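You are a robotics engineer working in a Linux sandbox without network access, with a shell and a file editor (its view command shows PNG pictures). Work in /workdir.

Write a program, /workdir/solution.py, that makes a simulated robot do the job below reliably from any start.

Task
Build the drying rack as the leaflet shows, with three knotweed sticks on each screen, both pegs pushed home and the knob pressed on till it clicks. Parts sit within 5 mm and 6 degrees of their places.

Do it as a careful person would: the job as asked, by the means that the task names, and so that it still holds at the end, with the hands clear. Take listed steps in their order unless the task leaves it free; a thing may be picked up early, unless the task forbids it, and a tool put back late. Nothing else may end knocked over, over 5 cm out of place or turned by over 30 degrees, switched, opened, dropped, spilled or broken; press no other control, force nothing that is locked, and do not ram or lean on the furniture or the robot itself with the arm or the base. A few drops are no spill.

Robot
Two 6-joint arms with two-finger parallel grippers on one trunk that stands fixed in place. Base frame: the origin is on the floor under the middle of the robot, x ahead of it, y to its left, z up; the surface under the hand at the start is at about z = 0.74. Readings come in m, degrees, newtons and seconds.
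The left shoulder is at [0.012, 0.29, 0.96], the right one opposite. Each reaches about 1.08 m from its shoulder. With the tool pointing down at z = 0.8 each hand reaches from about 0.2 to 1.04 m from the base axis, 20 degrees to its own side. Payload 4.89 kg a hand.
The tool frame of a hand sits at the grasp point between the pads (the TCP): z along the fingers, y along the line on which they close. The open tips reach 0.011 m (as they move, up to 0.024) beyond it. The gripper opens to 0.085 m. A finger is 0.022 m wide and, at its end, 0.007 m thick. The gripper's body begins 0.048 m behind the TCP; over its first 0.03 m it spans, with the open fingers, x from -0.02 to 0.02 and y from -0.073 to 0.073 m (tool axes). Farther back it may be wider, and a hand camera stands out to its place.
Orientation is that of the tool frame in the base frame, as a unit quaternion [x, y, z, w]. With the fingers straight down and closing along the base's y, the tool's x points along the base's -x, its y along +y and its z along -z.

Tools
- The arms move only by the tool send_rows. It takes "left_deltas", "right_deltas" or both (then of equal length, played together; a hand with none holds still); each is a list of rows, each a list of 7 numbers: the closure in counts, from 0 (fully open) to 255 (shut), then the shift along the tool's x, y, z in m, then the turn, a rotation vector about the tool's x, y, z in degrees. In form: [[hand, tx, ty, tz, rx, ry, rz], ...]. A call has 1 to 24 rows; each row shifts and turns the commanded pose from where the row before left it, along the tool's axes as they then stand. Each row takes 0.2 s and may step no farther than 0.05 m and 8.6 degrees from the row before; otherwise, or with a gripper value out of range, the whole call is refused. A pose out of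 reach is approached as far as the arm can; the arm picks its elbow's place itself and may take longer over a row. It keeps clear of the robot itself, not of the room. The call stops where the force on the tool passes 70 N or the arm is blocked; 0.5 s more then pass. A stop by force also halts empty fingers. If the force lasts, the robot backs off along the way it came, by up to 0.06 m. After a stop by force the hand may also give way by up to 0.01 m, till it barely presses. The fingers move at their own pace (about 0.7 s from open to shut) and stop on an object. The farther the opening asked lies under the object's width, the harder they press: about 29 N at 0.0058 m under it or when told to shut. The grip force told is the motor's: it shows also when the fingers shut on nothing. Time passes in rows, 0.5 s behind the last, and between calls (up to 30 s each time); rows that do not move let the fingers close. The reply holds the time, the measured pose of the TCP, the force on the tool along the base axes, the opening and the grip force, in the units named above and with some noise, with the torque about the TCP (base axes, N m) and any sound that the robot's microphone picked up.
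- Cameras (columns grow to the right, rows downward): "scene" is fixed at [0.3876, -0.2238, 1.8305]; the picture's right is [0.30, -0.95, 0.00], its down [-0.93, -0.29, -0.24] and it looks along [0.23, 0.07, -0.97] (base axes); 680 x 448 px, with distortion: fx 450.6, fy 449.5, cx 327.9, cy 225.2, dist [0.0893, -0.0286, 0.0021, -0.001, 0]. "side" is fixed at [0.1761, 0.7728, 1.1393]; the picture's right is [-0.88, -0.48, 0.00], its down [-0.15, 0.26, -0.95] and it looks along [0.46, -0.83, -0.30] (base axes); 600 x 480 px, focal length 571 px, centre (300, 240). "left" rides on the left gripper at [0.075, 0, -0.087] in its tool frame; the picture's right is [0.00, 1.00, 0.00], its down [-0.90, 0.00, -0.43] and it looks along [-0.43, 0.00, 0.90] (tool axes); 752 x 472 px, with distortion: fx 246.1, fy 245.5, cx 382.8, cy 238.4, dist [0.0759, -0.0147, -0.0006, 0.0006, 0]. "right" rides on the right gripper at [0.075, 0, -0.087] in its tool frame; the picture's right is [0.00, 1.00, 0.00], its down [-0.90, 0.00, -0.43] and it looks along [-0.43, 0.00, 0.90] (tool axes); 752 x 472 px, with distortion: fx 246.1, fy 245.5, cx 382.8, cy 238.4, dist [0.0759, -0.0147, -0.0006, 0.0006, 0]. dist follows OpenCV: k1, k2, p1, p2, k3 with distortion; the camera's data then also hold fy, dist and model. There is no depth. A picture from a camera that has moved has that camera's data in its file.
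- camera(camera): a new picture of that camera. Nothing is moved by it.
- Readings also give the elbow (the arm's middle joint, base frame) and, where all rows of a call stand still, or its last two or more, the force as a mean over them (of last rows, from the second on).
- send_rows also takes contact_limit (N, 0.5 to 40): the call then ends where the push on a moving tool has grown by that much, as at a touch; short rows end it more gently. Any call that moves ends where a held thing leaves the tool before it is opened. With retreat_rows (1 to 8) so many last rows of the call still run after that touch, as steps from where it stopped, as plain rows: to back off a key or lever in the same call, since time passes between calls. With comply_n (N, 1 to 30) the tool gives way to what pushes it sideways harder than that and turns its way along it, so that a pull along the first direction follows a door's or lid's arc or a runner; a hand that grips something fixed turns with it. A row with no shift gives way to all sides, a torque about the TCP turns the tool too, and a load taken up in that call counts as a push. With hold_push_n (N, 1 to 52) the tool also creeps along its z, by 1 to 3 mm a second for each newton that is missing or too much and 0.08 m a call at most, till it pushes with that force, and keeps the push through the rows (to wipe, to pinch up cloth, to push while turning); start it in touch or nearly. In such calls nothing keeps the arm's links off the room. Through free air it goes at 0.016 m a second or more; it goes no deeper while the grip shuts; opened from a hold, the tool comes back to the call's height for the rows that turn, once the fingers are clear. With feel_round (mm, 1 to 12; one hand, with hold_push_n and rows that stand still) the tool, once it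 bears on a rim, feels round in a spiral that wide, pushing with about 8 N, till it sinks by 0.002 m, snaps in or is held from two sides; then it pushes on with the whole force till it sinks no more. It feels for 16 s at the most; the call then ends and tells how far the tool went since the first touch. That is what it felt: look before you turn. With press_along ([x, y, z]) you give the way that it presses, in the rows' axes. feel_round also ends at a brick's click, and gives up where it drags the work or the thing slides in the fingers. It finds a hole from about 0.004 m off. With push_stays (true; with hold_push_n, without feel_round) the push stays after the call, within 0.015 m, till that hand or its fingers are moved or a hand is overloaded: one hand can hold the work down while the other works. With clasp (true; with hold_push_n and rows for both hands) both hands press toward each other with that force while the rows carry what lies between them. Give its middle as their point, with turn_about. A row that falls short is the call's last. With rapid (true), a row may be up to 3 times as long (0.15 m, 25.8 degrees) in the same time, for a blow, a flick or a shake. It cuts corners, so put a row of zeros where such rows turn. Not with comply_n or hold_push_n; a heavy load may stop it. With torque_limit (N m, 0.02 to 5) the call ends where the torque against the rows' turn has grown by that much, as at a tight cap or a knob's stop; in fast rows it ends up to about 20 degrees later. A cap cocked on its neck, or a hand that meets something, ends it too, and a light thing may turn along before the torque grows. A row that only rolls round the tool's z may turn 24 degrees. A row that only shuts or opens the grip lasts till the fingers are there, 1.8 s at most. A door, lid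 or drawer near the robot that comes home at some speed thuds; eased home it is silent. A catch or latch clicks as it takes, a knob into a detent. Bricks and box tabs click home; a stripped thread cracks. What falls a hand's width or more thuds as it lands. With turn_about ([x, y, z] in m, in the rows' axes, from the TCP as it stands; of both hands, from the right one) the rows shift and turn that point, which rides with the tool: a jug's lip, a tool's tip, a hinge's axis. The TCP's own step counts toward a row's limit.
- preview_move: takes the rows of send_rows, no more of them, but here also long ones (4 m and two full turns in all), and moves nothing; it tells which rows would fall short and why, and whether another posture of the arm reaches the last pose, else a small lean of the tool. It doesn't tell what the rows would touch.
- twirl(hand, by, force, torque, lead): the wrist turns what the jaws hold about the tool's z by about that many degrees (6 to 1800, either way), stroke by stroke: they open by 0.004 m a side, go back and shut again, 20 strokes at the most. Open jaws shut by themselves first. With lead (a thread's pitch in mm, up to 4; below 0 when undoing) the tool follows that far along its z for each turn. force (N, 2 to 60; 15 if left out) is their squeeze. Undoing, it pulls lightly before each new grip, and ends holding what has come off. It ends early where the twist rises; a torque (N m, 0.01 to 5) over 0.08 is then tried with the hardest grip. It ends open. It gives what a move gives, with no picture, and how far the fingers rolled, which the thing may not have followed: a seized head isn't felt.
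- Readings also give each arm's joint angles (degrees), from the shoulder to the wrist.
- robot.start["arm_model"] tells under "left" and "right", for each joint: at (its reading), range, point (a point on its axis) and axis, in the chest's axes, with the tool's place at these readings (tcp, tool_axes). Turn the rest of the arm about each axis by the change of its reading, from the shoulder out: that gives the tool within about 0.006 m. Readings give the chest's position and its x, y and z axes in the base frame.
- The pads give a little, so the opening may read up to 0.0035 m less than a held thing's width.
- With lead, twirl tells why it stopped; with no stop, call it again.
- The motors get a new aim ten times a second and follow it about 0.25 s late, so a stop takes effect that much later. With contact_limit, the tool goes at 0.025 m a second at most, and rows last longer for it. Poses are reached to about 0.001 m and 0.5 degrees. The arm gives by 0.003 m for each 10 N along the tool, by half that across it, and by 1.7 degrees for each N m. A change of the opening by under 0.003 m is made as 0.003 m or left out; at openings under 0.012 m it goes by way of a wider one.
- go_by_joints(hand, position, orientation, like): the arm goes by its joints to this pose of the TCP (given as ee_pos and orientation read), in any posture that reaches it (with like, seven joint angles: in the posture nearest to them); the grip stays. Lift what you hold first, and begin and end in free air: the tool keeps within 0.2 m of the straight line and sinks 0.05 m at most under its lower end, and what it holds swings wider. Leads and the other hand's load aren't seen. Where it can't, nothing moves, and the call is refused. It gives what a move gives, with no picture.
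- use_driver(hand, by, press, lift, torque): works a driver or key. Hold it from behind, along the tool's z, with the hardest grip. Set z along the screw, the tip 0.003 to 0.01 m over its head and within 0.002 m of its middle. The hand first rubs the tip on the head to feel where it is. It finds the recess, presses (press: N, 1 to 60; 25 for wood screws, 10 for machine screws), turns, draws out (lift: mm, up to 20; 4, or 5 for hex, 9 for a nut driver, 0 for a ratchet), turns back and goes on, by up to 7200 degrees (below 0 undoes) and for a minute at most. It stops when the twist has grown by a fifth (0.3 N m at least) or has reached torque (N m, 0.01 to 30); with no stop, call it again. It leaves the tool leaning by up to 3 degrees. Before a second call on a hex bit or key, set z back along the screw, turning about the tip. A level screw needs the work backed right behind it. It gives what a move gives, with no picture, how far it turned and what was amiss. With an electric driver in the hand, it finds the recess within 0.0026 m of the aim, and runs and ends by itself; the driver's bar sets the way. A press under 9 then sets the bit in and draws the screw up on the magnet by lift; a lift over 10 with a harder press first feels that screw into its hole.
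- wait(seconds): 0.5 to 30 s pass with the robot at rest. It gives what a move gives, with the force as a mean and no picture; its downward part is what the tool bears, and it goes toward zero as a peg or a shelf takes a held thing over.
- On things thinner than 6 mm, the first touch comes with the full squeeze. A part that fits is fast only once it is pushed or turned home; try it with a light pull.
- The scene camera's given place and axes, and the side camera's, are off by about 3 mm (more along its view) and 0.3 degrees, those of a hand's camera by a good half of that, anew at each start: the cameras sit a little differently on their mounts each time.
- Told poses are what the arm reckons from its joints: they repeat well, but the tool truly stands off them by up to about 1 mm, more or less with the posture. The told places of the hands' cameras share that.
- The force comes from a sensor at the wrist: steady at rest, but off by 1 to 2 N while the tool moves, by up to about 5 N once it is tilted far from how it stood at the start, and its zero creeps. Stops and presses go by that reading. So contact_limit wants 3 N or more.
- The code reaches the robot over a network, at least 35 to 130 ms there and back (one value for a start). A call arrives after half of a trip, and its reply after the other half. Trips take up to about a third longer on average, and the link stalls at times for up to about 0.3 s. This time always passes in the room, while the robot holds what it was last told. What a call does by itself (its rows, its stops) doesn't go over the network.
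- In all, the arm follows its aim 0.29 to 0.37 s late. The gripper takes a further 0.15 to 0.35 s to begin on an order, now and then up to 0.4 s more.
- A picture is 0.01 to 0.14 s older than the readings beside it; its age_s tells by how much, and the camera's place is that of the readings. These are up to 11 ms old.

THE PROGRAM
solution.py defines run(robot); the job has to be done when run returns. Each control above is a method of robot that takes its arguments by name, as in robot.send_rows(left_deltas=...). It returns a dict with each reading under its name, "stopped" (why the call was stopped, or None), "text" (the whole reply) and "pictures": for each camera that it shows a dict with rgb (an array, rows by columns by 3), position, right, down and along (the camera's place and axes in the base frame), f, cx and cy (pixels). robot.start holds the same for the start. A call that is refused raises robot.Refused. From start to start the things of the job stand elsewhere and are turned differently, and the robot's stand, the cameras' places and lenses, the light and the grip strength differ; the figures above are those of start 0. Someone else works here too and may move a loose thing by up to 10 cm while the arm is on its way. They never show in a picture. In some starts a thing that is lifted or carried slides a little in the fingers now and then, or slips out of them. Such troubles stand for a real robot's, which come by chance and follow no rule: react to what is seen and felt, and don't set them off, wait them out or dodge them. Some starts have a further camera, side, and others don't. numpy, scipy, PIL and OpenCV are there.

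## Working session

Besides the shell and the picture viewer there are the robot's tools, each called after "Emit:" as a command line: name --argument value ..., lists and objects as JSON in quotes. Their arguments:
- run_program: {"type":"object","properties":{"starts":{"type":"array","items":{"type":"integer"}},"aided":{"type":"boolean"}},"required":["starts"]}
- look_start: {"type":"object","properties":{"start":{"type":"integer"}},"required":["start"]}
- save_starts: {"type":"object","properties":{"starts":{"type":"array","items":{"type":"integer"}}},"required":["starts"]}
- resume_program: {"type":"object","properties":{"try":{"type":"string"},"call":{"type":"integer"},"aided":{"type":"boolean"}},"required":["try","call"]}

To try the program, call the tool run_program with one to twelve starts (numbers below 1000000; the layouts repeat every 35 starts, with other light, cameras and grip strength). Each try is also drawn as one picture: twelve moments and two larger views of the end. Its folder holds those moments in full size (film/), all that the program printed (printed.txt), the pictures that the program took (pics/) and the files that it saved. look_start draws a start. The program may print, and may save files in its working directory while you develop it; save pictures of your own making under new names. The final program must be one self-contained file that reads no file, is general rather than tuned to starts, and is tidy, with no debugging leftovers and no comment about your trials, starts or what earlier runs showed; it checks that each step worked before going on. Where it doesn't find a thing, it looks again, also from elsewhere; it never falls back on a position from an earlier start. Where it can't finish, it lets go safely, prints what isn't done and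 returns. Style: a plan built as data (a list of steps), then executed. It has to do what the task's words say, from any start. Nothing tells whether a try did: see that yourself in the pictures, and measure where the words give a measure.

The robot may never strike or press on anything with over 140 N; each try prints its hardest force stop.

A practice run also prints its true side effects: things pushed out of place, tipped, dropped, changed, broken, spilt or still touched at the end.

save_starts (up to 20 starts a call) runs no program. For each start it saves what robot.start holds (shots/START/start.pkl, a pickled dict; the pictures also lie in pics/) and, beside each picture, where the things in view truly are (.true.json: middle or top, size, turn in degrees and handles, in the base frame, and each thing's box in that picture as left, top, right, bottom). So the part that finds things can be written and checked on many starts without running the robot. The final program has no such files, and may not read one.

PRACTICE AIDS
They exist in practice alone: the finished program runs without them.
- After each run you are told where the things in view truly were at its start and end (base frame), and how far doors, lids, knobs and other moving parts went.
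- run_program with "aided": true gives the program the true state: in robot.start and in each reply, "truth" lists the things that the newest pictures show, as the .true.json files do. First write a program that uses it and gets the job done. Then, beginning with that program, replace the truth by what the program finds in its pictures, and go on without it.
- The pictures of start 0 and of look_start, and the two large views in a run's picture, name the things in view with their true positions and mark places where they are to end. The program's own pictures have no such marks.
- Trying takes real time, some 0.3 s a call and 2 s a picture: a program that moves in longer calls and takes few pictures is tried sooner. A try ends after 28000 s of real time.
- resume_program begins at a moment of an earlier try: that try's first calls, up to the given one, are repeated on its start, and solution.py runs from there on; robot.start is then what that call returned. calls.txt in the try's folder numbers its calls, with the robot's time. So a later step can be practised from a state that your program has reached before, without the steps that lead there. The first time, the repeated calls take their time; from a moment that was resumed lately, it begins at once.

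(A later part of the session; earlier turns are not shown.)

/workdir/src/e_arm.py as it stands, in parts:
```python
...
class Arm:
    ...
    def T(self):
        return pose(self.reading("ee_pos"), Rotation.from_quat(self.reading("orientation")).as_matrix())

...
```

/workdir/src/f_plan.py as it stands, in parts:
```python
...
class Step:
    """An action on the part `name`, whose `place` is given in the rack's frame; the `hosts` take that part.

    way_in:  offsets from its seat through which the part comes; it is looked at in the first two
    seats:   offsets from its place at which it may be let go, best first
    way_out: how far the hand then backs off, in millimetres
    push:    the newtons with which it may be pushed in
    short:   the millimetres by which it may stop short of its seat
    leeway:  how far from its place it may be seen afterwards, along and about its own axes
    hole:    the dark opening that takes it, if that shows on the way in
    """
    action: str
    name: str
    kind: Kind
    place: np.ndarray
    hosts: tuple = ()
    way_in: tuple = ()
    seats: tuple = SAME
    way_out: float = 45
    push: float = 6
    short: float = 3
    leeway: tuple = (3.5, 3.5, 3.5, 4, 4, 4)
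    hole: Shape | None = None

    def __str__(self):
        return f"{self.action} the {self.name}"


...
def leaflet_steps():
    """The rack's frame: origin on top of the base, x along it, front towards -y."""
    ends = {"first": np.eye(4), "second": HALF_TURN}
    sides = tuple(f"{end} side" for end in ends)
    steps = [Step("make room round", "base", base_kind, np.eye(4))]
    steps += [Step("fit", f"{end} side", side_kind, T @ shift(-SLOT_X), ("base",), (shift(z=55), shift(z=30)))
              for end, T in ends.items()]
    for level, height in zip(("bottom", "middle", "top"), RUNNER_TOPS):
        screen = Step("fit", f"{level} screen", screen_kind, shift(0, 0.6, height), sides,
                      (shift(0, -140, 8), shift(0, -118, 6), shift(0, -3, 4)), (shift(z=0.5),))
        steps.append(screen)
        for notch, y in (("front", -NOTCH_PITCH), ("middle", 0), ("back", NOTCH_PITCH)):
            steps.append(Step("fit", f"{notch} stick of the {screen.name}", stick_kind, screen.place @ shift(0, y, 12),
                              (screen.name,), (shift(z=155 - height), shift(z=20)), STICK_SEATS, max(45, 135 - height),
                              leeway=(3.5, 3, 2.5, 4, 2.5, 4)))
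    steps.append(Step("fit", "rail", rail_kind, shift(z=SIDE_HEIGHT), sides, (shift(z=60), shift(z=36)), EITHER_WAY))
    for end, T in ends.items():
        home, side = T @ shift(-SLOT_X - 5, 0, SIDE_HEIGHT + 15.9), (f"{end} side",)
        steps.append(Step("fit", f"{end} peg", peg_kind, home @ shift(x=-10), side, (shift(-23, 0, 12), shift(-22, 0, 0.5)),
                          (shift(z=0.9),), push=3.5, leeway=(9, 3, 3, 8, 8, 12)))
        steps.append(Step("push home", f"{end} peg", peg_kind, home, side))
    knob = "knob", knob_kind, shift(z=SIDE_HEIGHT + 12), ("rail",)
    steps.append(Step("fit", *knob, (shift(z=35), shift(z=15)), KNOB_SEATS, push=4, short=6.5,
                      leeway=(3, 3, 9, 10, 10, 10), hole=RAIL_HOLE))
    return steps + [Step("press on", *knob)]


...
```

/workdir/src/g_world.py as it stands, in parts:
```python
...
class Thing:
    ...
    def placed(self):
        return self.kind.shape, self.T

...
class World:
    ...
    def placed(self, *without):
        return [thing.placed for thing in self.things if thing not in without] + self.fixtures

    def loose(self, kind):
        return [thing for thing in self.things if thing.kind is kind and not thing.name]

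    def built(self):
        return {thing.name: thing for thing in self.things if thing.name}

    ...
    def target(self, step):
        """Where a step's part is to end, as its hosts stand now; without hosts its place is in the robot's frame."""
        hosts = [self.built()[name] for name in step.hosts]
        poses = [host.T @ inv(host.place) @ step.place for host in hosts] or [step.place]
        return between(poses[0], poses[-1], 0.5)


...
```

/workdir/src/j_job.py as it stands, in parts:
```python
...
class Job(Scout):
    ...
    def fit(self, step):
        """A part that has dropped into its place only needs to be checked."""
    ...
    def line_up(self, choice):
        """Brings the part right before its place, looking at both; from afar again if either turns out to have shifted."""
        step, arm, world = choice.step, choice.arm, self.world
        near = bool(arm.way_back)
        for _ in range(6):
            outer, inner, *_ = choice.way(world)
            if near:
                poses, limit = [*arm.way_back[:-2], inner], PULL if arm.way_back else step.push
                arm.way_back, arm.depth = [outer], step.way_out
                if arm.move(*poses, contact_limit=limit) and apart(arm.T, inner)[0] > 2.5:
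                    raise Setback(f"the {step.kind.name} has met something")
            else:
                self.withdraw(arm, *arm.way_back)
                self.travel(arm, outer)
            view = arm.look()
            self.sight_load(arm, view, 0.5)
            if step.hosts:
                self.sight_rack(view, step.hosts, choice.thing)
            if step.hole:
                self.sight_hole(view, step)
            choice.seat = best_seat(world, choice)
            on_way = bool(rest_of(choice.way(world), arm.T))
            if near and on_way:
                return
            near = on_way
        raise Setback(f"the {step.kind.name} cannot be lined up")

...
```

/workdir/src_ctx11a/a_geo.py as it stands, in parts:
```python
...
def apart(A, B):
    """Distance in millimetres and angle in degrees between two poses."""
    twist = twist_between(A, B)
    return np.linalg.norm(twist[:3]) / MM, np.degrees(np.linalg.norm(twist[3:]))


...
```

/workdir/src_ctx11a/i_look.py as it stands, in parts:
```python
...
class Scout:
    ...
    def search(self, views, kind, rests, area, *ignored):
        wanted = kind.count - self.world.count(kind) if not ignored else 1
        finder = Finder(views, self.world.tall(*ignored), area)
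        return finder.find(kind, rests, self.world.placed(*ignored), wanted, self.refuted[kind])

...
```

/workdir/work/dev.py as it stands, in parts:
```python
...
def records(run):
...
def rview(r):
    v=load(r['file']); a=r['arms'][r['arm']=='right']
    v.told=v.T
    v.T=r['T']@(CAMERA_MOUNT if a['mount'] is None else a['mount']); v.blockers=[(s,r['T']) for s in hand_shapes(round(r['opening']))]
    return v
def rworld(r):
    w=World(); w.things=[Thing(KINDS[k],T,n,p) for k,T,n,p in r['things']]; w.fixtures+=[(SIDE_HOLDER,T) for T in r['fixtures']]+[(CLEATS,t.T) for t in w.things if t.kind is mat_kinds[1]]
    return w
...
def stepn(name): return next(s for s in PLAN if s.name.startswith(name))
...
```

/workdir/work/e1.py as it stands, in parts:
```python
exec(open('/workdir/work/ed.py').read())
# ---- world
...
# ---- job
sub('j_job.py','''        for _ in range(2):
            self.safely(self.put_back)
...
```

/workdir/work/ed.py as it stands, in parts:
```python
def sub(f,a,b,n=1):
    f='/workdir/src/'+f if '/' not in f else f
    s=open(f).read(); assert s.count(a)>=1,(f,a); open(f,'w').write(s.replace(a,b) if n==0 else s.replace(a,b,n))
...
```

```bash
cd /workdir; sed -n 235,300p runs/033_start418/log.txt | grep -v "  pic" | cut -c1-170; echo ......; sed -n 265,310p runs/033_start421/log.txt | grep -v "  pic" | cut -c1-170
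```

```text
[96] seated [ 20.    0.4 -14.4  10.1   3.3   0.3]
[97]   mv l 1 {'contact_limit': 12} t 196.9 [614.2, -120.7, 966.4] err [-0.5, 0.7, -0.4] 0.37 F [0.1, -1.5, -1.1] w 24.0 M [0.16, -0.1, 0.11] 
[98] refit side e0.47 c0.67 n184 at [623.9, -105.9, 801.7] h-119.8 d[-0.1, 0.0, 0.0] r[-0.0, 0.0, -0.0]
[98] refit side e0.47 c0.67 n183 at [623.9, -105.9, 801.7] h-119.8 d[-0.2, 0.0, 0.0] r[0.0, 0.1, -0.1]
[98] refit side e0.47 c0.67 n183 at [624.0, -105.7, 801.5] h-119.8 d[-0.1, 0.2, -0.2] r[0.0, 0.0, 0.0]
[98] load [ 0.1 -0.1  0.  -0.  -0.  -0. ] 0.47
[98] rack e0.00 c0.00 n0 at [590.7, -163.9, 772.0] h-119.7 d[0.0, 0.0, 0.0] r[0.0, 0.0, -0.0]
[99]   mv l 1 {'contact_limit': 6} t 198.1 [615.9, -119.5, 966.6] err [0.4, 0.6, -0.1] 0.43 F [0.5, -1.5, -1.5] w 24.0 M [0.19, -0.11, 0.16] 
[100]   mv l 8 {'contact_limit': 6} t 199.7 [615.3, -119.4, 962.2] err [-0.2, 0.7, 25.5] 0.27 F [0.2, -1.2, 0.3] w 24.0 M [0.2, -0.11, 0.15] STOP stopped in row 6 (left h
[100] seated [ 21.3  -0.6 -13.9  -1.4  -4.4   0.5]
[101]   mv l 1 {'contact_limit': 12} t 200.6 [614.9, -121.6, 966.6] err [0.1, -0.2, -0.1] 0.3 F [0.0, -0.9, -1.1] w 24.0 M [0.14, -0.11, 0.07] 
[102] refit side e0.47 c0.67 n183 at [624.1, -105.7, 801.9] h-119.9 d[0.0, 0.1, -0.0] r[0.0, -0.0, -0.0]
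[102] refit side e0.47 c0.67 n183 at [624.1, -105.5, 801.5] h-119.8 d[0.0, 0.2, -0.4] r[0.0, -0.0, 0.1]
[102] refit side e0.47 c0.67 n181 at [624.1, -105.5, 801.5] h-119.8 d[0.0, 0.2, -0.4] r[0.0, 0.0, 0.1]
[102] load [-0.1 -0.  -0.   0.   0.  -0. ] 0.47
[102] rack e0.00 c0.00 n0 at [590.7, -163.9, 772.0] h-119.7 d[0.0, 0.0, 0.0] r[0.0, 0.0, -0.0]
[103]   mv l 1 {'contact_limit': 6} t 201.8 [614.2, -122.9, 966.9] err [0.2, -0.1, 0.1] 0.32 F [0.6, -1.1, -1.4] w 24.0 M [0.16, -0.08, 0.14] 
[104]   mv l 8 {'contact_limit': 6} t 204.5 [614.0, -123.5, 938.0] err [-0.0, -0.7, 1.2] 0.4 F [-0.1, -1.2, 2.5] w 24.0 M [0.17, -0.16, 0.2] 
[104] seated [ 0.6  0.3 -1.2 -4.2  5.6  0.7]
[105]   mv l 1  t 205.8 [613.9, -123.3, 936.2] err [-0.1, -0.3, -1.0] 0.33 F [0.5, -1.3, 0.0] w 38.4 M [0.12, -0.06, 0.15] 
[106]   mv l 2  t 206.9 [595.6, -155.6, 961.5] err [-0.0, 0.0, -0.1] 0.0 F [0.6, -0.9, -0.5] w 38.4 M [0.16, -0.07, 0.12] 
[107] rack e0.37 c0.00 n70 at [588.4, -168.0, 771.9] h-119.6 d[-2.3, -4.1, -0.1] r[-0.0, 0.0, 0.1]
[107] refit side e0.51 c0.73 n296 at [624.9, -107.1, 775.4] h-119.5 d[3.7, 3.2, 3.4] r[-0.1, 0.4, 0.1]
[107] refit side e0.52 c0.71 n295 at [625.3, -107.0, 775.9] h-119.7 d[4.1, 3.3, 3.9] r[0.0, 0.1, -0.0]
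[107] refit side e0.57 c0.71 n160 at [622.6, -110.7, 773.2] h60.5 d[1.4, -0.4, 1.2] r[-2.3, -2.9, -179.8]
[107] refit side e0.56 c0.71 n162 at [623.1, -111.3, 773.6] h60.6 d[1.9, -1.0, 1.6] r[-2.0, -3.2, -179.7]
[107] check fit the first side True [-4.6  1.6  3.4 -0.3 -0.3  0.1]
[109]   mv l 24  t 214.6 [419.1, -76.6, 944.4] err [0.8, -1.2, -1.1] 0.39 F [0.7, -1.7, 0.4] w 38.4 M [0.19, 0.04, 0.1] 
[110]   mv l 24  t 220.2 [442.1, -39.7, 928.0] err [-0.2, -0.4, 0.3] 0.11 F [0.7, -0.4, -0.6] w 38.4 M [0.05, 0.03, 0.01] 
[111]   mv l 21  t 225.1 [569.6, -27.3, 917.8] err [0.3, -0.0, -0.0] 0.3 F [-0.7, 0.7, -0.9] w 38.4 M [-0.06, -0.09, 0.11] 
[112] rack e0.49 c0.00 n294 at [589.0, -167.1, 772.6] h-119.7 d[0.7, 0.9, 0.6] r[-0.1, 0.0, -0.0]
[112] refit side e0.38 c0.77 n575 at [620.3, -106.9, 775.2] h-118.7 d[-1.6, 2.5, 3.2] r[1.3, 0.9, 0.9]
[112] refit side e0.45 c0.79 n582 at [619.6, -105.1, 779.9] h-119.5 d[-2.3, 4.3, 7.9] r[-0.4, -0.3, 0.1]
[112] refit side e0.29 c0.74 n645 at [621.7, -110.2, 773.7] h61.5 d[-0.2, -0.8, 1.7] r[-0.7, 0.6, -178.8]
[112] refit side e0.33 c0.78 n653 at [621.7, -112.5, 779.9] h60.5 d[-0.2, -3.1, 7.9] r[1.3, -4.5, -179.7]
[112] check fit the first side True [-2.6 -4.1  7.9  0.4 -0.2  0.1]
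[112] SETBACK fit the first side the side is not in its place
[112] STEP fit the first side cpu 80 real 510
[112] choice right wanted 1.4 rank 0 90 0 spin 0 opening 32 seat 0
[113]   mv r 1  t 227.0 [360.4, -699.7, 1098.5] err [0.2, 0.3, -1.2] 0.14 F [0.2, 0.7, -0.6] w 31.9 M [-0.08, 0.03, -0.01] 
[115]   mv l 24  t 232.7 [544.5, 571.5, 1052.6] err [0.3, 0.0, 1.2] 0.14 F [1.0, -1.4, -0.1] w 38.4 M [0.21, 0.08, 0.09] 
[116]   mv l 8  t 235.0 [360.9, 619.1, 1100.8] err [0.9, -0.9, 0.8] 0.28 F [0.6, 0.0, 0.0] w 38.4 M [0.01, 0.08, -0.01] 
[118]   mv r 22  t 241.1 [618.7, -103.9, 998.7] err [0.2, -0.1, -0.6] 0.33 F [0.6, 0.2, -0.9] w 31.9 M [-0.02, 0.08, -0.01] 
[119] refit side e0.46 c0.86 n167 at [623.9, -105.9, 779.2] h-120.0 d[4.3, -0.8, -0.6] r[0.4, -0.5, -0.4]
[119] refit side e0.49 c0.90 n172 at [623.0, -106.2, 769.5] h-120.0 d[3.5, -1.1, -10.3] r[0.0, -0.5, -0.4]
[119] refit side e0.26 c0.79 n166 at [620.5, -111.2, 780.3] h55.8 d[0.9, -6.1, 0.4] r[2.0, 0.9, 175.3]
[119] located e0.49 c0.90 n172 at [623.0, -106.2, 769.5] h-120.0 d[3.5, -1.1, -10.3] r[0.0, -0.5, -0.4]
[119] settled e0.00 c0.00 n0 at [624.2, -106.9, 774.9] h-120.0 d[1.2, -0.7, 5.4] r[0.5, 0.9, 0.0]
[121]   mv r 1  t 242.9 [624.7, -108.1, 993.6] err [0.1, -0.6, -0.8] 0.2 F [0.1, -0.1, -1.2] w 31.9 M [0.03, 0.01, 0.0] 
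[122] refit side e0.51 c0.88 n342 at [623.0, -106.3, 772.1] h-120.0 d[-1.2, 0.7, -2.8] r[-0.0, 0.0, -0.1]
[122] refit side e0.52 c0.88 n342 at [622.9, -106.2, 771.2] h-120.0 d[-1.4, 0.7, -3.7] r[-0.1, -0.1, -0.1]
[122] refit side e0.27 c0.80 n325 at [620.1, -110.9, 775.9] h55.8 d[-4.1, -4.0, 1.0] r[3.6, -0.8, 175.7]
[122] located e0.51 c0.88 n342 at [623.0, -106.3, 772.1] h-120.0 d[-1.2, 0.7, -2.8] r[-0.0, 0.0, -0.1]
[122] settled e0.00 c0.00 n0 at [623.8, -106.7, 774.8] h-120.0 d[0.7, -0.4, 2.8] r[0.1, 0.1, 0.0]
[123]   mv r 1  t 244.9 [624.8, -108.1, 969.7] err [0.2, -0.8, 0.4] 0.26 F [0.1, 0.4, -0.9] w 31.9 M [-0.04, 0.01, 0.0] 
[124]   mv r 1 {'contact_limit': 6} t 246.6 [624.5, -107.6, 944.4] err [-0.0, -0.4, 0.1] 0.26 F [0.3, 0.6, -0.3] w 31.9 M [-0.06, 0.04, -0.01] 
[125]   mv r 1  t 248.8 [624.5, -107.6, 944.4] err [-0.0, -0.2, 0.1] 0.34 F [0.3, 0.2, -0.5] w 10.0 M [-0.01, 0.03, 0.01] 
[126]   mv r 3 {'contact_limit': 6} t 250.1 [622.6, -109.0, 944.8] err [0.7, 0.4, 3.3] 0.49 F [0.5, 0.3, 0.1] w 10.0 M [-0.06, 0.0, 0.0] STOP stopped in row 3 (right hand
[126] seated [ 0.4 -0.7 -3.3  8.2 -0.1  2. ]
[127]   mv r 1 {'contact_limit': 12} t 251.9 [621.3, -109.1, 971.3] err [-0.6, 0.3, -0.2] 0.28 F [-0.1, 0.6, -1.2] w 10.0 M [-0.07, -0.01, -0.02] 
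......
[110]   mv r 8 {'contact_limit': 6} t 193.5 [585.5, -153.3, 961.0] err [0.7, 0.2, 24.0] 0.45 F [0.6, 0.3, -0.5] w 24.1 M [0.03, -0.14, 0.0] STOP stopped in row 7 (right h
[110] seated [-20.    0.1 -13.2  -7.8   0.7   1.3]
[111]   mv r 1 {'contact_limit': 12} t 194.7 [584.1, -153.7, 966.6] err [-0.7, -0.2, -0.4] 0.27 F [-0.2, 0.2, -2.0] w 24.1 M [0.01, -0.17, -0.06] 
[112] refit side e0.78 c0.95 n177 at [605.3, -152.4, 801.6] h5.9 d[-1.2, -0.5, 0.0] r[-0.2, 0.4, -0.1]
[112] refit side e0.78 c0.95 n178 at [605.2, -152.4, 801.6] h5.9 d[-1.3, -0.5, 0.1] r[-0.2, 0.5, -0.1]
[112] refit side e0.78 c0.95 n178 at [605.1, -152.4, 801.6] h5.9 d[-1.3, -0.5, 0.1] r[-0.2, 0.5, -0.1]
[112] load [-1.2 -0.4  0.  -0.2  0.5 -0.1] 0.78
[112] rack e0.00 c0.00 n0 at [673.3, -143.9, 772.0] h-173.9 d[0.0, 0.0, 0.0] r[0.0, 0.0, 0.0]
[113]   mv r 1 {'contact_limit': 6} t 195.8 [583.0, -154.3, 966.3] err [-0.2, -0.5, -0.5] 0.33 F [0.0, 0.3, -1.8] w 24.1 M [0.0, -0.1, -0.05] 
[114]   mv r 8 {'contact_limit': 6} t 197.8 [583.3, -153.7, 961.0] err [0.1, 0.1, 24.2] 0.19 F [0.2, 0.3, -0.4] w 24.1 M [-0.01, -0.07, -0.06] STOP stopped in row 7 (righ
[114] seated [-19.9   0.1 -13.7   1.6  -1.8   2.4]
[115]   mv r 1 {'contact_limit': 12} t 198.7 [584.4, -154.1, 966.2] err [-0.3, -0.5, -0.6] 0.21 F [-0.5, 0.0, -1.6] w 24.1 M [0.01, -0.11, -0.04] 
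[116] refit side e0.76 c0.95 n176 at [606.2, -151.4, 801.5] h6.2 d[-0.8, -0.1, 0.1] r[-0.0, 0.2, -0.1]
[116] refit side e0.77 c0.95 n176 at [606.0, -151.4, 801.5] h6.1 d[-1.0, -0.1, 0.1] r[-0.0, 0.3, -0.2]
[116] refit side e0.77 c0.95 n176 at [605.9, -151.4, 801.5] h6.1 d[-1.0, -0.1, 0.1] r[-0.0, 0.3, -0.2]
[116] load [-0.8 -0.   0.1 -0.   0.2 -0.1] 0.76
[116] rack e0.00 c0.00 n0 at [673.3, -143.9, 772.0] h-173.9 d[0.0, 0.0, 0.0] r[0.0, 0.0, 0.0]
[117]   mv r 1 {'contact_limit': 6} t 199.9 [586.2, -153.6, 966.1] err [-0.1, -0.1, -0.6] 0.37 F [-0.5, 0.4, -1.8] w 24.1 M [-0.02, -0.13, -0.07] 
[118]   mv r 8 {'contact_limit': 6} t 202.6 [585.9, -153.7, 937.1] err [-0.4, -0.2, 0.4] 0.41 F [-0.1, 0.3, -1.6] w 24.1 M [-0.01, -0.06, -0.04] 
[118] seated [-0.1 -0.1 -0.6 -1.8 -2.8 -6.3]
[119]   mv r 1  t 203.9 [585.8, -153.7, 937.3] err [-0.3, -0.1, 0.5] 0.26 F [0.0, 0.2, -0.3] w 38.5 M [-0.01, -0.03, -0.04] 
[120]   mv r 2  t 205.1 [549.1, -158.2, 962.6] err [0.1, 0.4, -0.1] 0.0 F [0.2, 0.4, -0.9] w 38.5 M [-0.01, -0.08, -0.07] 
[121] rack e0.18 c0.00 n599 at [674.3, -143.6, 771.9] h-173.7 d[1.1, 0.3, -0.1] r[-0.0, -0.0, 0.3]
[121] SETBACK fit the second side the rack is not where it was
[121] STEP fit the second side cpu 87 real 541
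[123]   mv r 24  t 214.9 [456.4, -649.6, 1085.0] err [-1.6, 0.9, 0.4] 0.3 F [0.1, 0.4, 0.0] w 38.5 M [-0.08, 0.01, -0.02] 
[124]   mv r 3  t 216.2 [360.1, -700.4, 1100.6] err [0.1, -0.4, 0.6] 0.28 F [0.1, -0.1, 0.2] w 38.5 M [0.0, 0.04, -0.02] 
[126]   mv l 10  t 219.0 [390.5, 249.5, 1059.7] err [0.5, -0.5, -0.3] 0.38 F [0.2, 0.2, 0.9] w 85.3 M [-0.05, 0.05, -0.01] 
[129]   mv l 8  t 221.5 [689.7, 250.0, 1059.4] err [-0.3, 0.0, -0.6] 0.28 F [-0.2, -0.5, 0.9] w 85.3 M [0.05, -0.01, -0.01] 
[132]   mv l 8  t 224.0 [649.3, -40.3, 1059.8] err [-0.7, -0.3, -0.2] 0.3 F [0.1, 0.2, 0.9] w 85.3 M [-0.05, 0.04, -0.01] 
[135]   mv l 24  t 229.7 [446.3, 589.8, 1118.8] err [1.9, 0.4, -1.9] 0.41 F [0.2, -0.2, 0.9] w 85.3 M [0.03, 0.05, 0.01] 
[136]   mv l 3  t 231.0 [360.0, 620.5, 1100.2] err [0.0, 0.5, 0.2] 0.34 F [0.2, -0.3, 1.1] w 85.3 M [0.02, 0.05, 0.01] 
[138]   mv r 10  t 233.9 [370.7, -670.6, 1059.7] err [0.7, -0.6, -0.3] 0.36 F [0.0, -0.3, 0.3] w 38.5 M [0.01, 0.01, -0.02] 
[139]   mv r 1  t 235.4 [370.6, -670.5, 1059.8] err [0.4, -0.3, -0.1] 0.34 F [0.5, -0.2, 0.1] w 85.3 M [0.0, 0.07, -0.02] 
[142]   mv r 9  t 238.9 [689.3, -650.5, 1060.0] err [-0.7, -0.5, -0.0] 0.28 F [0.2, -0.2, -0.4] w 85.3 M [0.0, 0.04, -0.01] 
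[145]   mv r 9  t 242.5 [709.9, -329.7, 1058.1] err [-0.1, 0.3, -1.9] 0.28 F [0.2, -0.4, 0.3] w 85.3 M [0.03, 0.04, -0.02] 
[148]   mv r 9  t 245.3 [390.2, -251.0, 1058.5] err [0.2, -1.0, -1.5] 0.36 F [0.5, 0.1, 0.4] w 85.3 M [-0.03, 0.08, -0.01] 
```

```bash
cd /workdir; sed -n 1090,1260p runs/033_start418/log.txt | grep -E "STEP|choice|load|seated|STOP|SETB|check|refit (first|second)" | cut -c1-170; cat work/v2.py
```

```text
[444] seated [ 0.1 -0.2  0.2  5.2  0.6  0.1]
[447] refit first side e0.53 c0.85 n77 at [624.0, -106.5, 772.0] h-119.6 d[-0.1, -0.2, -0.0] r[0.1, -0.1, 0.1]
[447] refit second side e0.53 c0.96 n105 at [558.4, -221.9, 771.9] h60.3 d[0.1, -0.1, -0.1] r[-0.0, 0.1, -0.1]
[447] check fit the rail True [-0.3  0.2 -0.5 -0.2 -0.1 -0.2]
[447] STEP fit the first peg cpu 201 real 1527
[447] choice right wanted 1.4 rank 0 180 10 spin 0 opening 28 seat 0
[459] load [ 0.3 -0.  -0.2  0.   0.9 -0. ] 0.52
[463] load [ 0.   0.   0.1 -0.   0.2  0. ] 0.53
[463] refit first side e0.58 c0.93 n163 at [623.5, -106.0, 771.8] h-119.5 d[0.3, 0.1, -0.2] r[0.1, -0.0, -0.1]
[465] load [ 0.4  0.   0.1 -0.  -4.4  0. ] 0.44
[465] refit first side e0.60 c0.94 n158 at [623.4, -105.7, 771.6] h-119.7 d[0.2, 0.1, -0.4] r[0.1, -0.0, -0.1]
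[467]   mv r 8 {'contact_limit': 3.5} t 832.7 [642.9, -71.6, 956.3] err [6.5, 11.2, 1.3] 0.36 F [-0.3, 1.9, 1.9] w 13.9 M [-0.2, 0.12, -0.07] STOP stopped in row 7 (right
[467] seated [12.7  0.1 -2.7  5.4 -2.9  1.4]
[469] load [ 0.2  0.   0.2 -0.  -1.2  0. ] 0.42
[469] refit first side e0.56 c0.93 n158 at [623.5, -104.9, 771.8] h-119.0 d[0.1, 0.0, -0.2] r[-1.0, 0.6, -0.3]
[471]   mv r 8 {'contact_limit': 3.5} t 836.8 [646.6, -63.8, 955.5] err [8.5, 15.0, 0.9] 0.28 F [0.8, 1.3, 2.0] w 13.9 M [-0.33, 0.15, -0.05] STOP stopped in row 5 (right
[471] seated [17.   0.2 -2.9 -2.3 -2.8 -3.4]
[473] load [ 0.5 -0.   0.6 -0.  -2.8 -0. ] 0.39
[473] refit first side e0.47 c0.92 n149 at [623.7, -105.0, 772.2] h-118.8 d[-0.3, 0.1, 0.2] r[-0.7, 0.4, -0.1]
[474]   mv r 1 {'contact_limit': 3.5} t 839.3 [647.9, -61.2, 956.6] err [0.1, -0.1, 2.8] 1.03 F [0.3, 0.3, 1.0] w 13.9 M [-0.22, 0.1, -0.04] STOP stopped in row 1 (right 
[476] load [ 0.3 -0.   0.  -0.  -2.3 -0. ] 0.36
[476] refit first side e0.45 c0.91 n148 at [623.8, -104.5, 772.1] h-118.0 d[-0.2, 0.3, 0.1] r[-0.4, 0.3, -0.0]
[478]   mv r 8 {'contact_limit': 3.5} t 843.5 [643.0, -67.8, 958.5] err [6.7, 13.5, 1.4] 0.18 F [1.7, 0.4, 3.5] w 13.9 M [-0.14, 0.23, -0.03] STOP stopped in row 6 (right
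[478] seated [15.  -0.4 -1.6 -2.4  1.7 -1. ]
[480] refit first side e0.45 c0.92 n145 at [623.7, -104.0, 772.2] h-117.7 d[-0.3, 0.1, 0.2] r[-0.3, 0.2, 0.0]
[482]   mv r 8 {'contact_limit': 3.5} t 847.6 [643.9, -67.7, 957.2] err [6.8, 14.1, 1.4] 0.18 F [1.2, 0.6, 2.0] w 13.9 M [-0.22, 0.21, -0.04] STOP stopped in row 6 (right
[482] seated [15.7 -0.5 -1.6 -2.1 -1.2 -2.1]
[484] load [ 0.1 -0.1  0.1 -0.   0.1 -0. ] 0.35
[484] refit first side e0.45 c0.90 n144 at [623.5, -104.3, 772.2] h-117.8 d[-0.4, 0.2, 0.2] r[-0.3, 0.2, -0.0]
[486]   mv r 8 {'contact_limit': 3.5} t 851.8 [640.9, -68.2, 957.4] err [6.5, 12.5, 1.7] 0.32 F [1.8, 1.3, 2.6] w 13.9 M [-0.26, 0.19, -0.04] STOP stopped in row 7 (right
[486] seated [14.1 -0.  -1.9  1.9  4.6  2.6]
[488] load [-1.  -0.1 -0.6 -0.   7.1 -0.1] 0.48
[488] refit first side e0.47 c0.89 n146 at [623.4, -105.2, 772.3] h-118.7 d[-0.2, -0.1, 0.3] r[-0.1, 0.1, -0.1]
[489]   mv r 1 {'contact_limit': 3.5} t 854.5 [646.8, -61.0, 953.1] err [-0.6, 0.9, 0.5] 0.29 F [1.6, 0.6, 2.4] w 13.9 M [-0.24, 0.18, -0.04] STOP stopped in row 1 (right
[491] load [ 0.  -0.   0.  -0.   0.2 -0. ] 0.44
[491] refit first side e0.57 c0.92 n151 at [623.4, -106.0, 771.7] h-119.5 d[0.2, 0.1, -0.3] r[0.0, 0.0, -0.1]
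[493]   mv r 8 {'contact_limit': 3.5} t 859.2 [640.3, -76.2, 957.6] err [3.4, 6.5, 0.1] 0.41 F [2.6, 2.1, -1.4] w 13.9 M [-0.12, 0.09, -0.03] STOP stopped in row 8 (right
[493] seated [ 7.2 -0.2 -1.1  1.6  7.   0.9]
[493] SETBACK fit the first peg the peg does not go in
[494] STEP fit the first peg cpu 208 real 1651
[498] load [-0.1  0.1 -0.2  0.   0.2  0. ] 0.51
[500] load [ 0.2  0.  -0.4  0.   0.3  0. ] 0.56
[502] seated [-0.2 -0.1  0.2  2.2 -0.9 -0.5]
exec(open('/workdir/work/dev.py').read())
# v2.py RUN:call[r]:x0,y0,x1,y1 ...
ims=[]
for a in sys.argv[1:]:
    run,c,*bx=a.split(':'); A=records(run); bx=eval(bx[0]) if bx else (140,0,612,472); sc=480/(bx[2]-bx[0])
    raw=c.endswith('r'); r=A[int(c.rstrip('r'))]; v=rview(r); w=rworld(r)
    im=overlay(v,[] if raw else [t.placed for t in w.things if not t.kind.shape.plain],bx,sc); cv2.putText(im,a[4:],(3,20),0,0.6,(0,0,255),2); ims.append(cv2.resize(im,(480,480)))
tiles(ims,min(3,len(ims)))
```

```bash
cd /workdir; B=300,180,470,350; python work/v2.py 033_start418:463:$B 033_start418:465r:$B 033_start418:469r:$B 033_start418:473r:$B 033_start418:484r:$B 033_start418:500r:$B; sed -n 1105,1150p runs/033_start418/log.txt | grep -v "  pic" | cut -c1-170; cat /tmp/p1_out.txt
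```

```text
[451] refit peg e0.59 c0.91 n129 at [415.7, 257.9, 753.7] h44.2 d[-1.3, -5.2, -3.4] r[-0.3, 0.2, -0.1]
[451] refit peg e0.59 c0.92 n129 at [416.5, 258.7, 752.1] h43.9 d[-0.5, -4.4, -5.0] r[0.1, 0.3, -0.4]
[451] refit peg e0.24 c0.44 n152 at [422.1, 268.0, 757.6] h-136.0 d[5.0, 4.9, 0.4] r[-0.2, 0.1, 179.7]
[451] located e0.59 c0.91 n129 at [415.7, 257.9, 753.7] h44.2 d[-1.3, -5.2, -3.4] r[-0.3, 0.2, -0.1]
[451] settled e0.00 c0.00 n0 at [416.1, 258.2, 752.9] h44.1 d[0.4, 0.4, -0.9] r[-0.2, 0.5, -0.1]
[453]   mv r 1  t 812.6 [401.4, 243.0, 826.3] err [0.4, -0.6, -0.1] 0.38 F [-0.1, 0.8, -1.0] w 28.3 M [-0.09, -0.04, -0.04] 
[454] refit peg e0.59 c0.92 n254 at [417.1, 258.9, 751.4] h44.3 d[1.0, 0.7, -1.5] r[0.0, -0.3, 0.2]
[454] refit peg e0.59 c0.92 n254 at [417.0, 259.1, 751.3] h44.1 d[0.9, 0.8, -1.6] r[1.0, 0.6, -0.0]
[454] refit peg e0.22 c0.58 n308 at [414.7, 260.6, 752.3] h-136.3 d[-1.4, 2.3, -0.6] r[-1.4, -0.0, 179.6]
[454] located e0.59 c0.92 n254 at [417.1, 258.9, 751.4] h44.3 d[1.0, 0.7, -1.5] r[0.0, -0.3, 0.2]
[454] settled e0.00 c0.00 n0 at [416.3, 258.2, 752.8] h44.3 d[-0.8, -0.7, 1.4] r[-0.1, 0.3, 0.0]
[455]   mv r 1  t 815.2 [404.3, 246.3, 801.5] err [-0.1, -0.3, -0.3] 0.19 F [0.7, 1.5, -0.9] w 28.3 M [-0.19, 0.09, -0.04] 
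[456]   mv r 1 {'contact_limit': 6} t 816.9 [407.4, 249.5, 777.2] err [-0.1, -0.1, 0.0] 0.15 F [-0.1, 0.7, -1.4] w 28.3 M [-0.06, -0.05, -0.04] 
[457]   mv r 1  t 818.9 [407.4, 249.5, 777.2] err [-0.1, -0.1, 0.0] 0.1 F [0.5, 0.8, -1.3] w 13.9 M [-0.07, 0.04, -0.03] 
[458]   mv r 2  t 820.0 [407.4, 249.2, 827.1] err [0.0, -0.3, -0.1] 0.0 F [0.0, 0.4, -1.1] w 13.9 M [-0.02, -0.03, -0.05] 
[459] refit peg e0.52 c0.41 n64 at [416.4, 258.0, 802.6] h44.3 d[0.2, 0.2, -0.2] r[-0.6, 0.6, -0.0]
[459] refit peg e0.52 c0.41 n64 at [416.3, 258.0, 802.6] h44.3 d[0.2, 0.1, -0.2] r[-0.8, 0.9, 0.0]
[459] refit peg e0.53 c0.41 n64 at [416.3, 258.0, 802.6] h44.3 d[0.1, 0.1, -0.2] r[-0.9, 0.9, 0.0]
[459] load [ 0.3 -0.  -0.2  0.   0.9 -0. ] 0.52
[461]   mv r 24  t 826.0 [615.6, 11.1, 970.8] err [-0.3, 0.4, 0.1] 0.25 F [1.4, 1.3, -1.4] w 13.9 M [-0.19, 0.19, -0.06] 
[462]   mv r 5  t 827.9 [648.3, -63.0, 967.1] err [-0.5, -0.3, 0.4] 0.23 F [0.8, 0.2, -1.8] w 13.9 M [-0.06, 0.1, -0.06] 
[463] refit peg e0.53 c0.51 n64 at [642.0, -74.3, 942.8] h-119.5 d[0.0, -0.1, 0.1] r[0.2, -0.1, 0.0]
[463] refit peg e0.53 c0.51 n64 at [642.1, -74.1, 943.0] h-119.5 d[0.1, 0.1, 0.2] r[0.4, -0.2, 0.0]
[463] refit peg e0.53 c0.51 n64 at [642.1, -74.1, 943.0] h-119.5 d[0.1, 0.2, 0.3] r[0.4, -0.2, 0.0]
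[463] load [ 0.   0.   0.1 -0.   0.2  0. ] 0.53
[463] rack e0.53 c0.00 n326 at [590.6, -163.9, 771.8] h-119.5 d[-0.6, 0.1, -0.2] r[0.0, 0.1, 0.2]
[463] refit first side e0.58 c0.93 n163 at [623.5, -106.0, 771.8] h-119.5 d[0.3, 0.1, -0.2] r[0.1, -0.0, -0.1]
[464]   mv r 1 {'contact_limit': 3.5} t 829.5 [648.0, -62.1, 955.2] err [-0.1, 0.6, 0.3] 0.44 F [1.1, 0.5, -1.2] w 13.9 M [-0.09, 0.15, -0.06] 
[465] refit peg e0.39 c0.66 n64 at [641.7, -73.3, 930.8] h-119.8 d[0.0, 0.0, -0.1] r[0.2, -0.1, 0.0]
[465] refit peg e0.38 c0.62 n64 at [641.6, -73.6, 932.1] h-119.8 d[-0.1, -0.3, 1.1] r[-2.0, 1.2, 0.0]
[465] refit peg e0.44 c0.60 n66 at [641.5, -73.7, 931.0] h-119.8 d[-0.2, -0.4, 0.1] r[-3.8, 2.2, 0.0]
[465] load [ 0.4  0.   0.1 -0.  -4.4  0. ] 0.44
[465] rack e0.57 c0.00 n272 at [590.4, -163.5, 771.6] h-119.6 d[-0.2, 0.4, -0.4] r[0.0, 0.1, -0.1]
[465] refit first side e0.60 c0.94 n158 at [623.4, -105.7, 771.6] h-119.7 d[0.2, 0.1, -0.4] r[0.1, -0.0, -0.1]
[466]   mv r 1 {'contact_limit': 3.5} t 830.8 [647.2, -64.5, 956.1] err [-0.1, -0.8, 0.5] 0.19 F [0.6, 1.3, -0.9] w 13.9 M [-0.18, 0.07, -0.05] 
[467]   mv r 8 {'contact_limit': 3.5} t 832.7 [642.9, -71.6, 956.3] err [6.5, 11.2, 1.3] 0.36 F [-0.3, 1.9, 1.9] w 13.9 M [-0.2, 0.12, -0.07] STOP stopped in row 7 (right
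[467] seated [12.7  0.1 -2.7  5.4 -2.9  1.4]
[468]   mv r 1 {'contact_limit': 12} t 833.8 [647.5, -63.2, 955.9] err [0.2, 0.5, 0.3] 0.12 F [0.6, -0.1, 1.7] w 13.9 M [-0.14, 0.17, -0.05] 
[469] refit peg e0.38 c0.51 n66 at [641.8, -73.3, 931.0] h-119.7 d[-0.0, -0.1, 0.2] r[-0.4, 0.3, 0.0]
[469] refit peg e0.42 c0.51 n68 at [641.8, -73.4, 931.0] h-119.7 d[-0.0, -0.2, 0.2] r[-1.1, 0.6, 0.0]
[469] refit peg e0.43 c0.51 n68 at [641.8, -73.4, 931.0] h-119.8 d[-0.1, -0.2, 0.2] r[-1.2, 0.7, 0.0]
```

View /workdir/work/m.png

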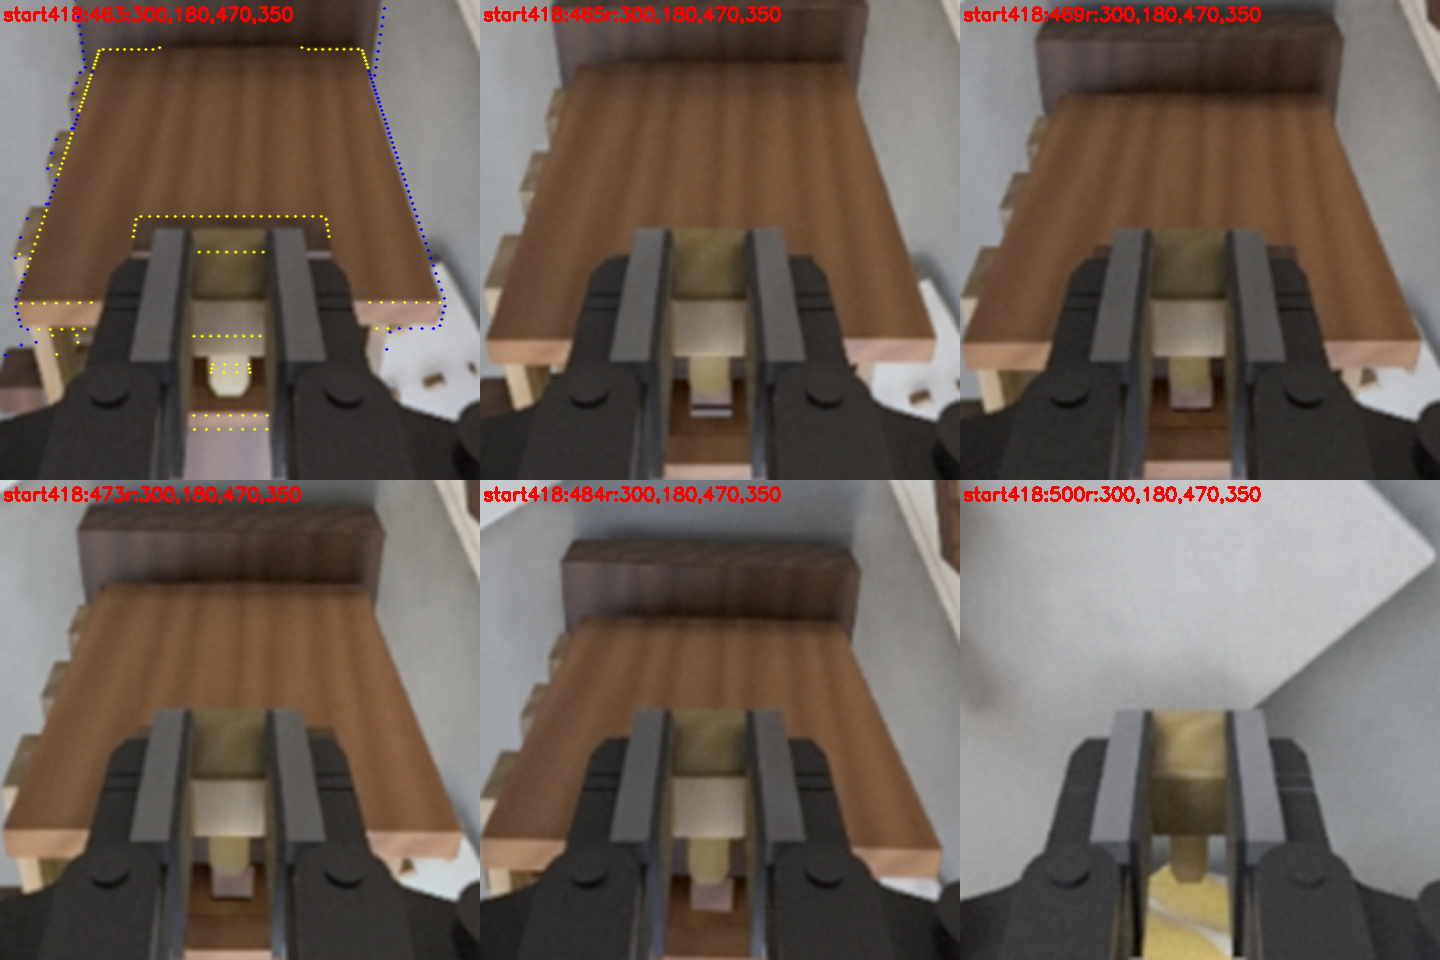

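```bash
cd /workdir; cat > work/pegstat.py <<'E'
import glob,re
for f in sorted(glob.glob('/workdir/runs/0[23]*/log.txt')):
    if f.split('/')[-2][:3] in('020','021','022','023','029'): continue
    cur=None; out=[]
    for l in open(f):
        if 'STEP' in l or 'END' in l:
            if cur and cur[1]:
                big=any(abs(float(x.split(':')[0]))>1.5 for x in cur[1] if ':' in x); n=sum(x.startswith('S') for x in cur[1])
                if big or n!=1: print(f.split('/')[-2],cur[0],' '.join(cur[1]))
                globals().setdefault('N',[]).append(n)
            m=re.search('STEP fit the (\w+) peg',l); cur=(m[1],[]) if m else None
        elif cur:
            m=re.search(r'\] load \[(.*)\] (.*)',l)
            if m: v=[float(x) for x in m[1].split()]; cur[1].append(f'{v[4]}:{m[2]}')
            m=re.search(r'\] seated \[(.*)\]',l)
            if m: v=[float(x) for x in m[1].split()]; cur[1].append(f'S{v[0]:.0f}')
import collections; print(collections.Counter(N))
E
python work/pegstat.py | cut -c1-250; sed -n '/^def judge/,/^def settled/p' src/d_find.py; cat /tmp/p1_out.txt
```

```text
026_start109 first 0.5:0.73 -1.6:0.49 -0.1:0.42 S0
026_start109 second -1.1:0.7 -0.0:0.46 1.9:0.47 S1
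026_start111 first -0.7:0.75 -0.4:0.53 -1.7:0.53 S-0
026_start111 second 2.1:0.72 -0.1:0.79 -0.1:0.76 S0 0.8:0.46 -0.5:0.53 -0.1:0.49 S0
026_start118 second -0.6:0.85 2.0:0.44 0.2:0.44 S2
026_start121 second 1.6:0.75 S-1
026_start122 first -0.2:0.75 -0.4:0.53 3.7:0.51 S1
026_start122 second -0.7:0.66 -0.1:0.58 -5.3:0.51 S-1
026_start130 first 0.3:0.47 0.1:0.49 2.3:0.52 S-0
027_start149 first -0.2:0.79 -0.1:0.49 3.5:0.5 S1
027_start149 second -0.8:0.72 0.2:0.53 -0.0:0.55 S5 0.1:0.55 S4 -0.0:0.55 S5 0.1:0.55 S2
027_start151 first 0.5:0.59 -0.1:0.53 -2.1:0.54 S0
027_start155 first -1.6:0.49 -0.2:0.45 S6 3.7:0.49 S0
027_start155 first 0.7:0.55 S8 S7 S8 S11 S5 S10
027_start155 first 0.6:0.55 S7 S10 S5 S10 S6 S8
027_start158 second -1.4:0.67 -0.0:0.39 3.5:0.45 S6 0.1:0.43 S-1
027_start171 first -0.5:0.54 -1.9:0.55 S0
028_start197 first 0.2:0.73 0.3:0.54 1.8:0.52 S1
028_start198 first -0.1:0.75 -0.9:0.51 -1.8:0.52 S0
028_start199 second -3.1:0.43 3.1:0.4 0.3:0.49 S-0
028_start201 first 0.3:0.43 0.2:0.53 2.8:0.58 S1
028_start202 first 0.2:0.52 2.0:0.54 S1
028_start203 first -1.5:0.43 -2.1:0.47 -4.3:0.48 S7 -7.8:0.49 S9 -5.3:0.49 S8 -6.9:0.52 S8 -5.7:0.5 S8 S8
028_start203 first 5.3:0.55 0.0:0.54 S4 -0.0:0.54
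028_start203 first -0.3:0.78 0.3:0.43 -15.9:0.48
028_start203 first -3.1:0.55 -0.1:0.54 -0.1:0.58 S-9 -12.5:0.53 S-11 S-10 S-10 S-9 S-9
028_start203 first S-9 S-9 S-8 S-8 S-8 S-8
028_start204 first -0.6:0.51 -2.0:0.48 S1
028_start205 first 0.6:0.67 -1.3:0.53 3.0:0.52 S0
028_start207 first -0.5:0.48 -0.3:0.48 3.6:0.51 S1
030_start300 first 0.2:0.51 2.3:0.55 S0
030_start301 second 1.0:0.59 0.5:0.45
030_start301 second 7.3:0.55 0.1:0.52 0.0:0.58 S0 0.7:0.62 -11.1:0.32 -8.5:0.33 1.3:0.37
030_start303 first 0.5:0.68 0.1:0.5 2.1:0.5 S2
030_start305 first 0.7:0.46 0.1:0.47 2.6:0.47 S1
030_start307 first 0.3:0.51 2.6:0.5 S0
030_start308 first -1.0:0.53 -1.9:0.49 S0
030_start309 first 0.0:0.61 -0.1:0.49 -2.3:0.49 S0
030_start311 first -1.4:0.4 0.1:0.5
030_start311 first 0.1:0.37 3.2:0.45 S-0 0.2:0.56 0.2:0.51 0.2:0.51 S0
032_start405 first 1.6:0.47 S0
032_start409 first 0.4:0.49 -3.1:0.48 S-0
033_start416 first -0.8:0.37 3.1:0.51 -4.6:0.44 S16 -3.5:0.4 S1
033_start416 second 0.4:0.62
033_start418 first 0.9:0.52 0.2:0.53 -4.4:0.44 S13 -1.2:0.42 S17 -2.8:0.39 -2.3:0.36 S15 S16 0.1:0.35 S14 7.1:0.48 0.2:0.44 S7
033_start418 first 0.2:0.51 0.3:0.56 S-0 0.5:0.66 -0.2:0.5 -0.1:0.5 S-0
033_start419 first 0.2:0.54
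Counter({1: 115, 2: 6, 6: 6, 0: 5, 4: 1})
def judge(kind, start, views, others, doubt, frame=None):
    """Fits a thing's edges, and measures how well its colour stands out there."""
    result = fit([(kind.shape, start)], views, others, doubt, frame, kind.cue)
    own, around = (np.vstack(c) for c in zip(*(view.patches(kind.shape, result.T, others) for view in views)))
    if len(own) and kind.tint:
        result.colour = float(kind.tint(own).mean() - kind.tint(around).sum() / (len(around) + 1))
    elif len(own):
        result.colour = float(np.mean(saturation(own) < 0.15))
    return result


def likeliest(fits):
    """The fit with most evidence; one that comes later must be clearly better."""
    return reduce(lambda best, other: other if other.evidence > best.evidence + 0.06 * abs(best.evidence) else best, fits)


def plausible(shape, T, others):
    """Whether a thing neither lies inside another nor floats."""
    apart_from_all = all(other.plain or gap(shape, T, other, U) > -3 * MM for other, U in others)
    return apart_from_all and any(gap(shape, T, other, U) < 0.015 for other, U in others)


def distinct(shape, fits, known):
    """Those of the fits that can be true together, best first."""
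    kept = []
    for best in sorted(fits, key=lambda result: -result.merit):
        if shape.plain or plausible(shape, best.T, [*known, *((shape, other.T) for other in kept)]):
            kept.append(best)
    return kept


def settled(kind, free, views, others):/workdir/work/pegstat.py:11: SyntaxWarning: invalid escape sequence '\w'
  m=re.search('STEP fit the (\w+) peg',l); cur=(m[1],[]) if m else None
```

```bash
cd /workdir; cat > /tmp/e2.py <<'E'
exec(open('/workdir/work/ed.py').read())
sub('f_plan.py','''    way_in:  offsets from its seat through which the part comes; it is looked at in the first two
''','''    way_in:  offsets from its seat through which the part comes; it is looked at in the first two
''')
sub('f_plan.py','''    hole:    the dark opening that takes it, if that shows on the way in
''','''    hole:    the dark opening that takes it, if that shows on the way in
    blends:  whether it blends with what is behind it at the second offset, so that only the first look counts
''')
sub('f_plan.py','''    hole: Shape | None = None
''','''    hole: Shape | None = None
    blends: bool = False
''')
sub('f_plan.py','''push=3.5, leeway=(9, 3, 3, 8, 8, 12)))''','''push=3.5, leeway=(9, 3, 3, 8, 8, 12), blends=True))''')
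sub('j_job.py','''        near = bool(arm.way_back)
        for _ in range(6):''','''        near = bool(arm.way_back) and not step.blends
        for _ in range(6):''')
sub('j_job.py','''            if near and on_way:
                return''','''            if on_way and (near or step.blends):
                return''')
E
python /tmp/e2.py
cat > work/chk_ign.py <<'E'
exec(open('/workdir/work/dev.py').read())
import re
def note(*a): pass
for run in sys.argv[1:]:
    A=records(run); out=[]
    for l in open(f'/workdir/runs/{run}/log.txt'):
        m=re.match(r'\[(\d+)\] (check fit the (.*?) (True|False)|SETBACK fit the (.*?) the rack is not)',l)
        if not m or int(m[1]) not in A: continue
        name=m[3] or m[5]
        if 'stick' in name and 'back' not in name: continue
        r=A[int(m[1])]; v=rview(r); w=rworld(r); step=stepn(name)
        thing=min(w.loose(step.kind) or [w.built().get(name)],key=lambda t:np.linalg.norm(t.T[:3,3]-w.target(step)[:3,3]))
        base=w.built()['base']; frame=[base,*(t for t in w.built().values() if t.kind in (side_kind,rail_kind))]
        res=[fit([(t.kind.shape,t.T) for t in frame],[v],w.placed(*frame,*ig),(2,2,.4,.1,.1,1)) for ig in ([thing],[])]
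        out.append(f"{name[:4]}{name[-4:]} {res[0].edges:.2f}/{res[1].edges:.2f} n{res[0].count}/{res[1].count} d{apart(res[0].T,res[1].T)[0]:.1f}")
    print(run,' | '.join(out),flush=True)
E
python work/chk_ign.py 033_start421 033_start418 032_start411 033_start412; cat /tmp/p1_out.txt
```

```text
033_start421 firsside 0.56/0.67 n241/196 d0.0 | secoside 0.18/0.61 n599/138 d0.0 | secoside 0.54/0.56 n614/583 d0.0 | bottreen 0.35/0.41 n828/591 d0.1 | backreen 0.55/0.56 n401/395 d0.0 | middreen 0.42/0.48 n701/489 d0.0 | backreen 0.57/0.58 n316/310 d0.0 | top reen 0.44/0.52 n456/281 d0.3 | backreen 0.58/0.59 n263/257 d0.0 | railrail 0.44/0.57 n278/198 d0.0 | firs peg 0.48/0.48 n312/305 d0.0 | seco peg 0.51/0.51 n545/537 d0.0 | knobknob 0.45/0.47 n414/387 d0.0
033_start418 firsside 0.37/0.00 n70/0 d4.7 | firsside 0.49/0.61 n294/220 d0.1 | firsside 0.52/0.63 n241/195 d0.0 | secoside 0.48/0.51 n626/581 d0.0 | bottreen 0.35/0.41 n819/550 d0.2 | backreen 0.56/0.56 n411/405 d0.0 | middreen 0.40/0.49 n691/481 d0.0 | backreen 0.53/0.54 n305/299 d0.0 | top reen 0.47/0.60 n615/407 d0.2 | backreen 0.53/0.54 n271/265 d0.0 | railrail 0.43/0.55 n275/202 d0.0 | firs peg 0.44/0.44 n517/509 d0.0 | seco peg 0.59/0.60 n546/538 d0.0 | knobknob 0.55/0.58 n410/383 d0.0
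032_start411 firsside 0.62/0.75 n241/196 d0.0 | secoside 0.24/0.39 n154/72 d0.5 | secoside 0.50/0.55 n651/584 d0.1 | bottreen 0.34/0.39 n830/596 d0.1 | backreen 0.57/0.58 n398/392 d0.0 | middreen 0.44/0.51 n688/478 d0.1 | backreen 0.59/0.60 n299/293 d0.0 | top reen 0.47/0.59 n616/393 d0.1 | backreen 0.57/0.58 n264/264 d0.0 | railrail 0.42/0.58 n292/198 d0.1 | firs peg 0.50/0.50 n562/554 d0.0 | seco peg 0.52/0.52 n466/461 d0.0 | knobknob 0.44/0.45 n669/642 d0.0
033_start412 firsside 0.63/0.77 n241/196 d0.0 | secoside 0.55/0.59 n626/581 d0.0 | bottreen 0.42/0.49 n847/572 d0.1 | backreen 0.57/0.58 n410/404 d0.0 | middreen 0.45/0.55 n685/476 d0.1 | backreen 0.60/0.61 n315/309 d0.0 | top reen 0.46/0.60 n614/392 d0.0 | backreen 0.58/0.58 n272/272 d0.0 | railrail 0.47/0.58 n281/202 d0.0 | firs peg 0.52/0.53 n565/554 d0.0 | seco peg 0.54/0.55 n547/539 d0.0 | knobknob 0.53/0.56 n380/343 d0.0
```

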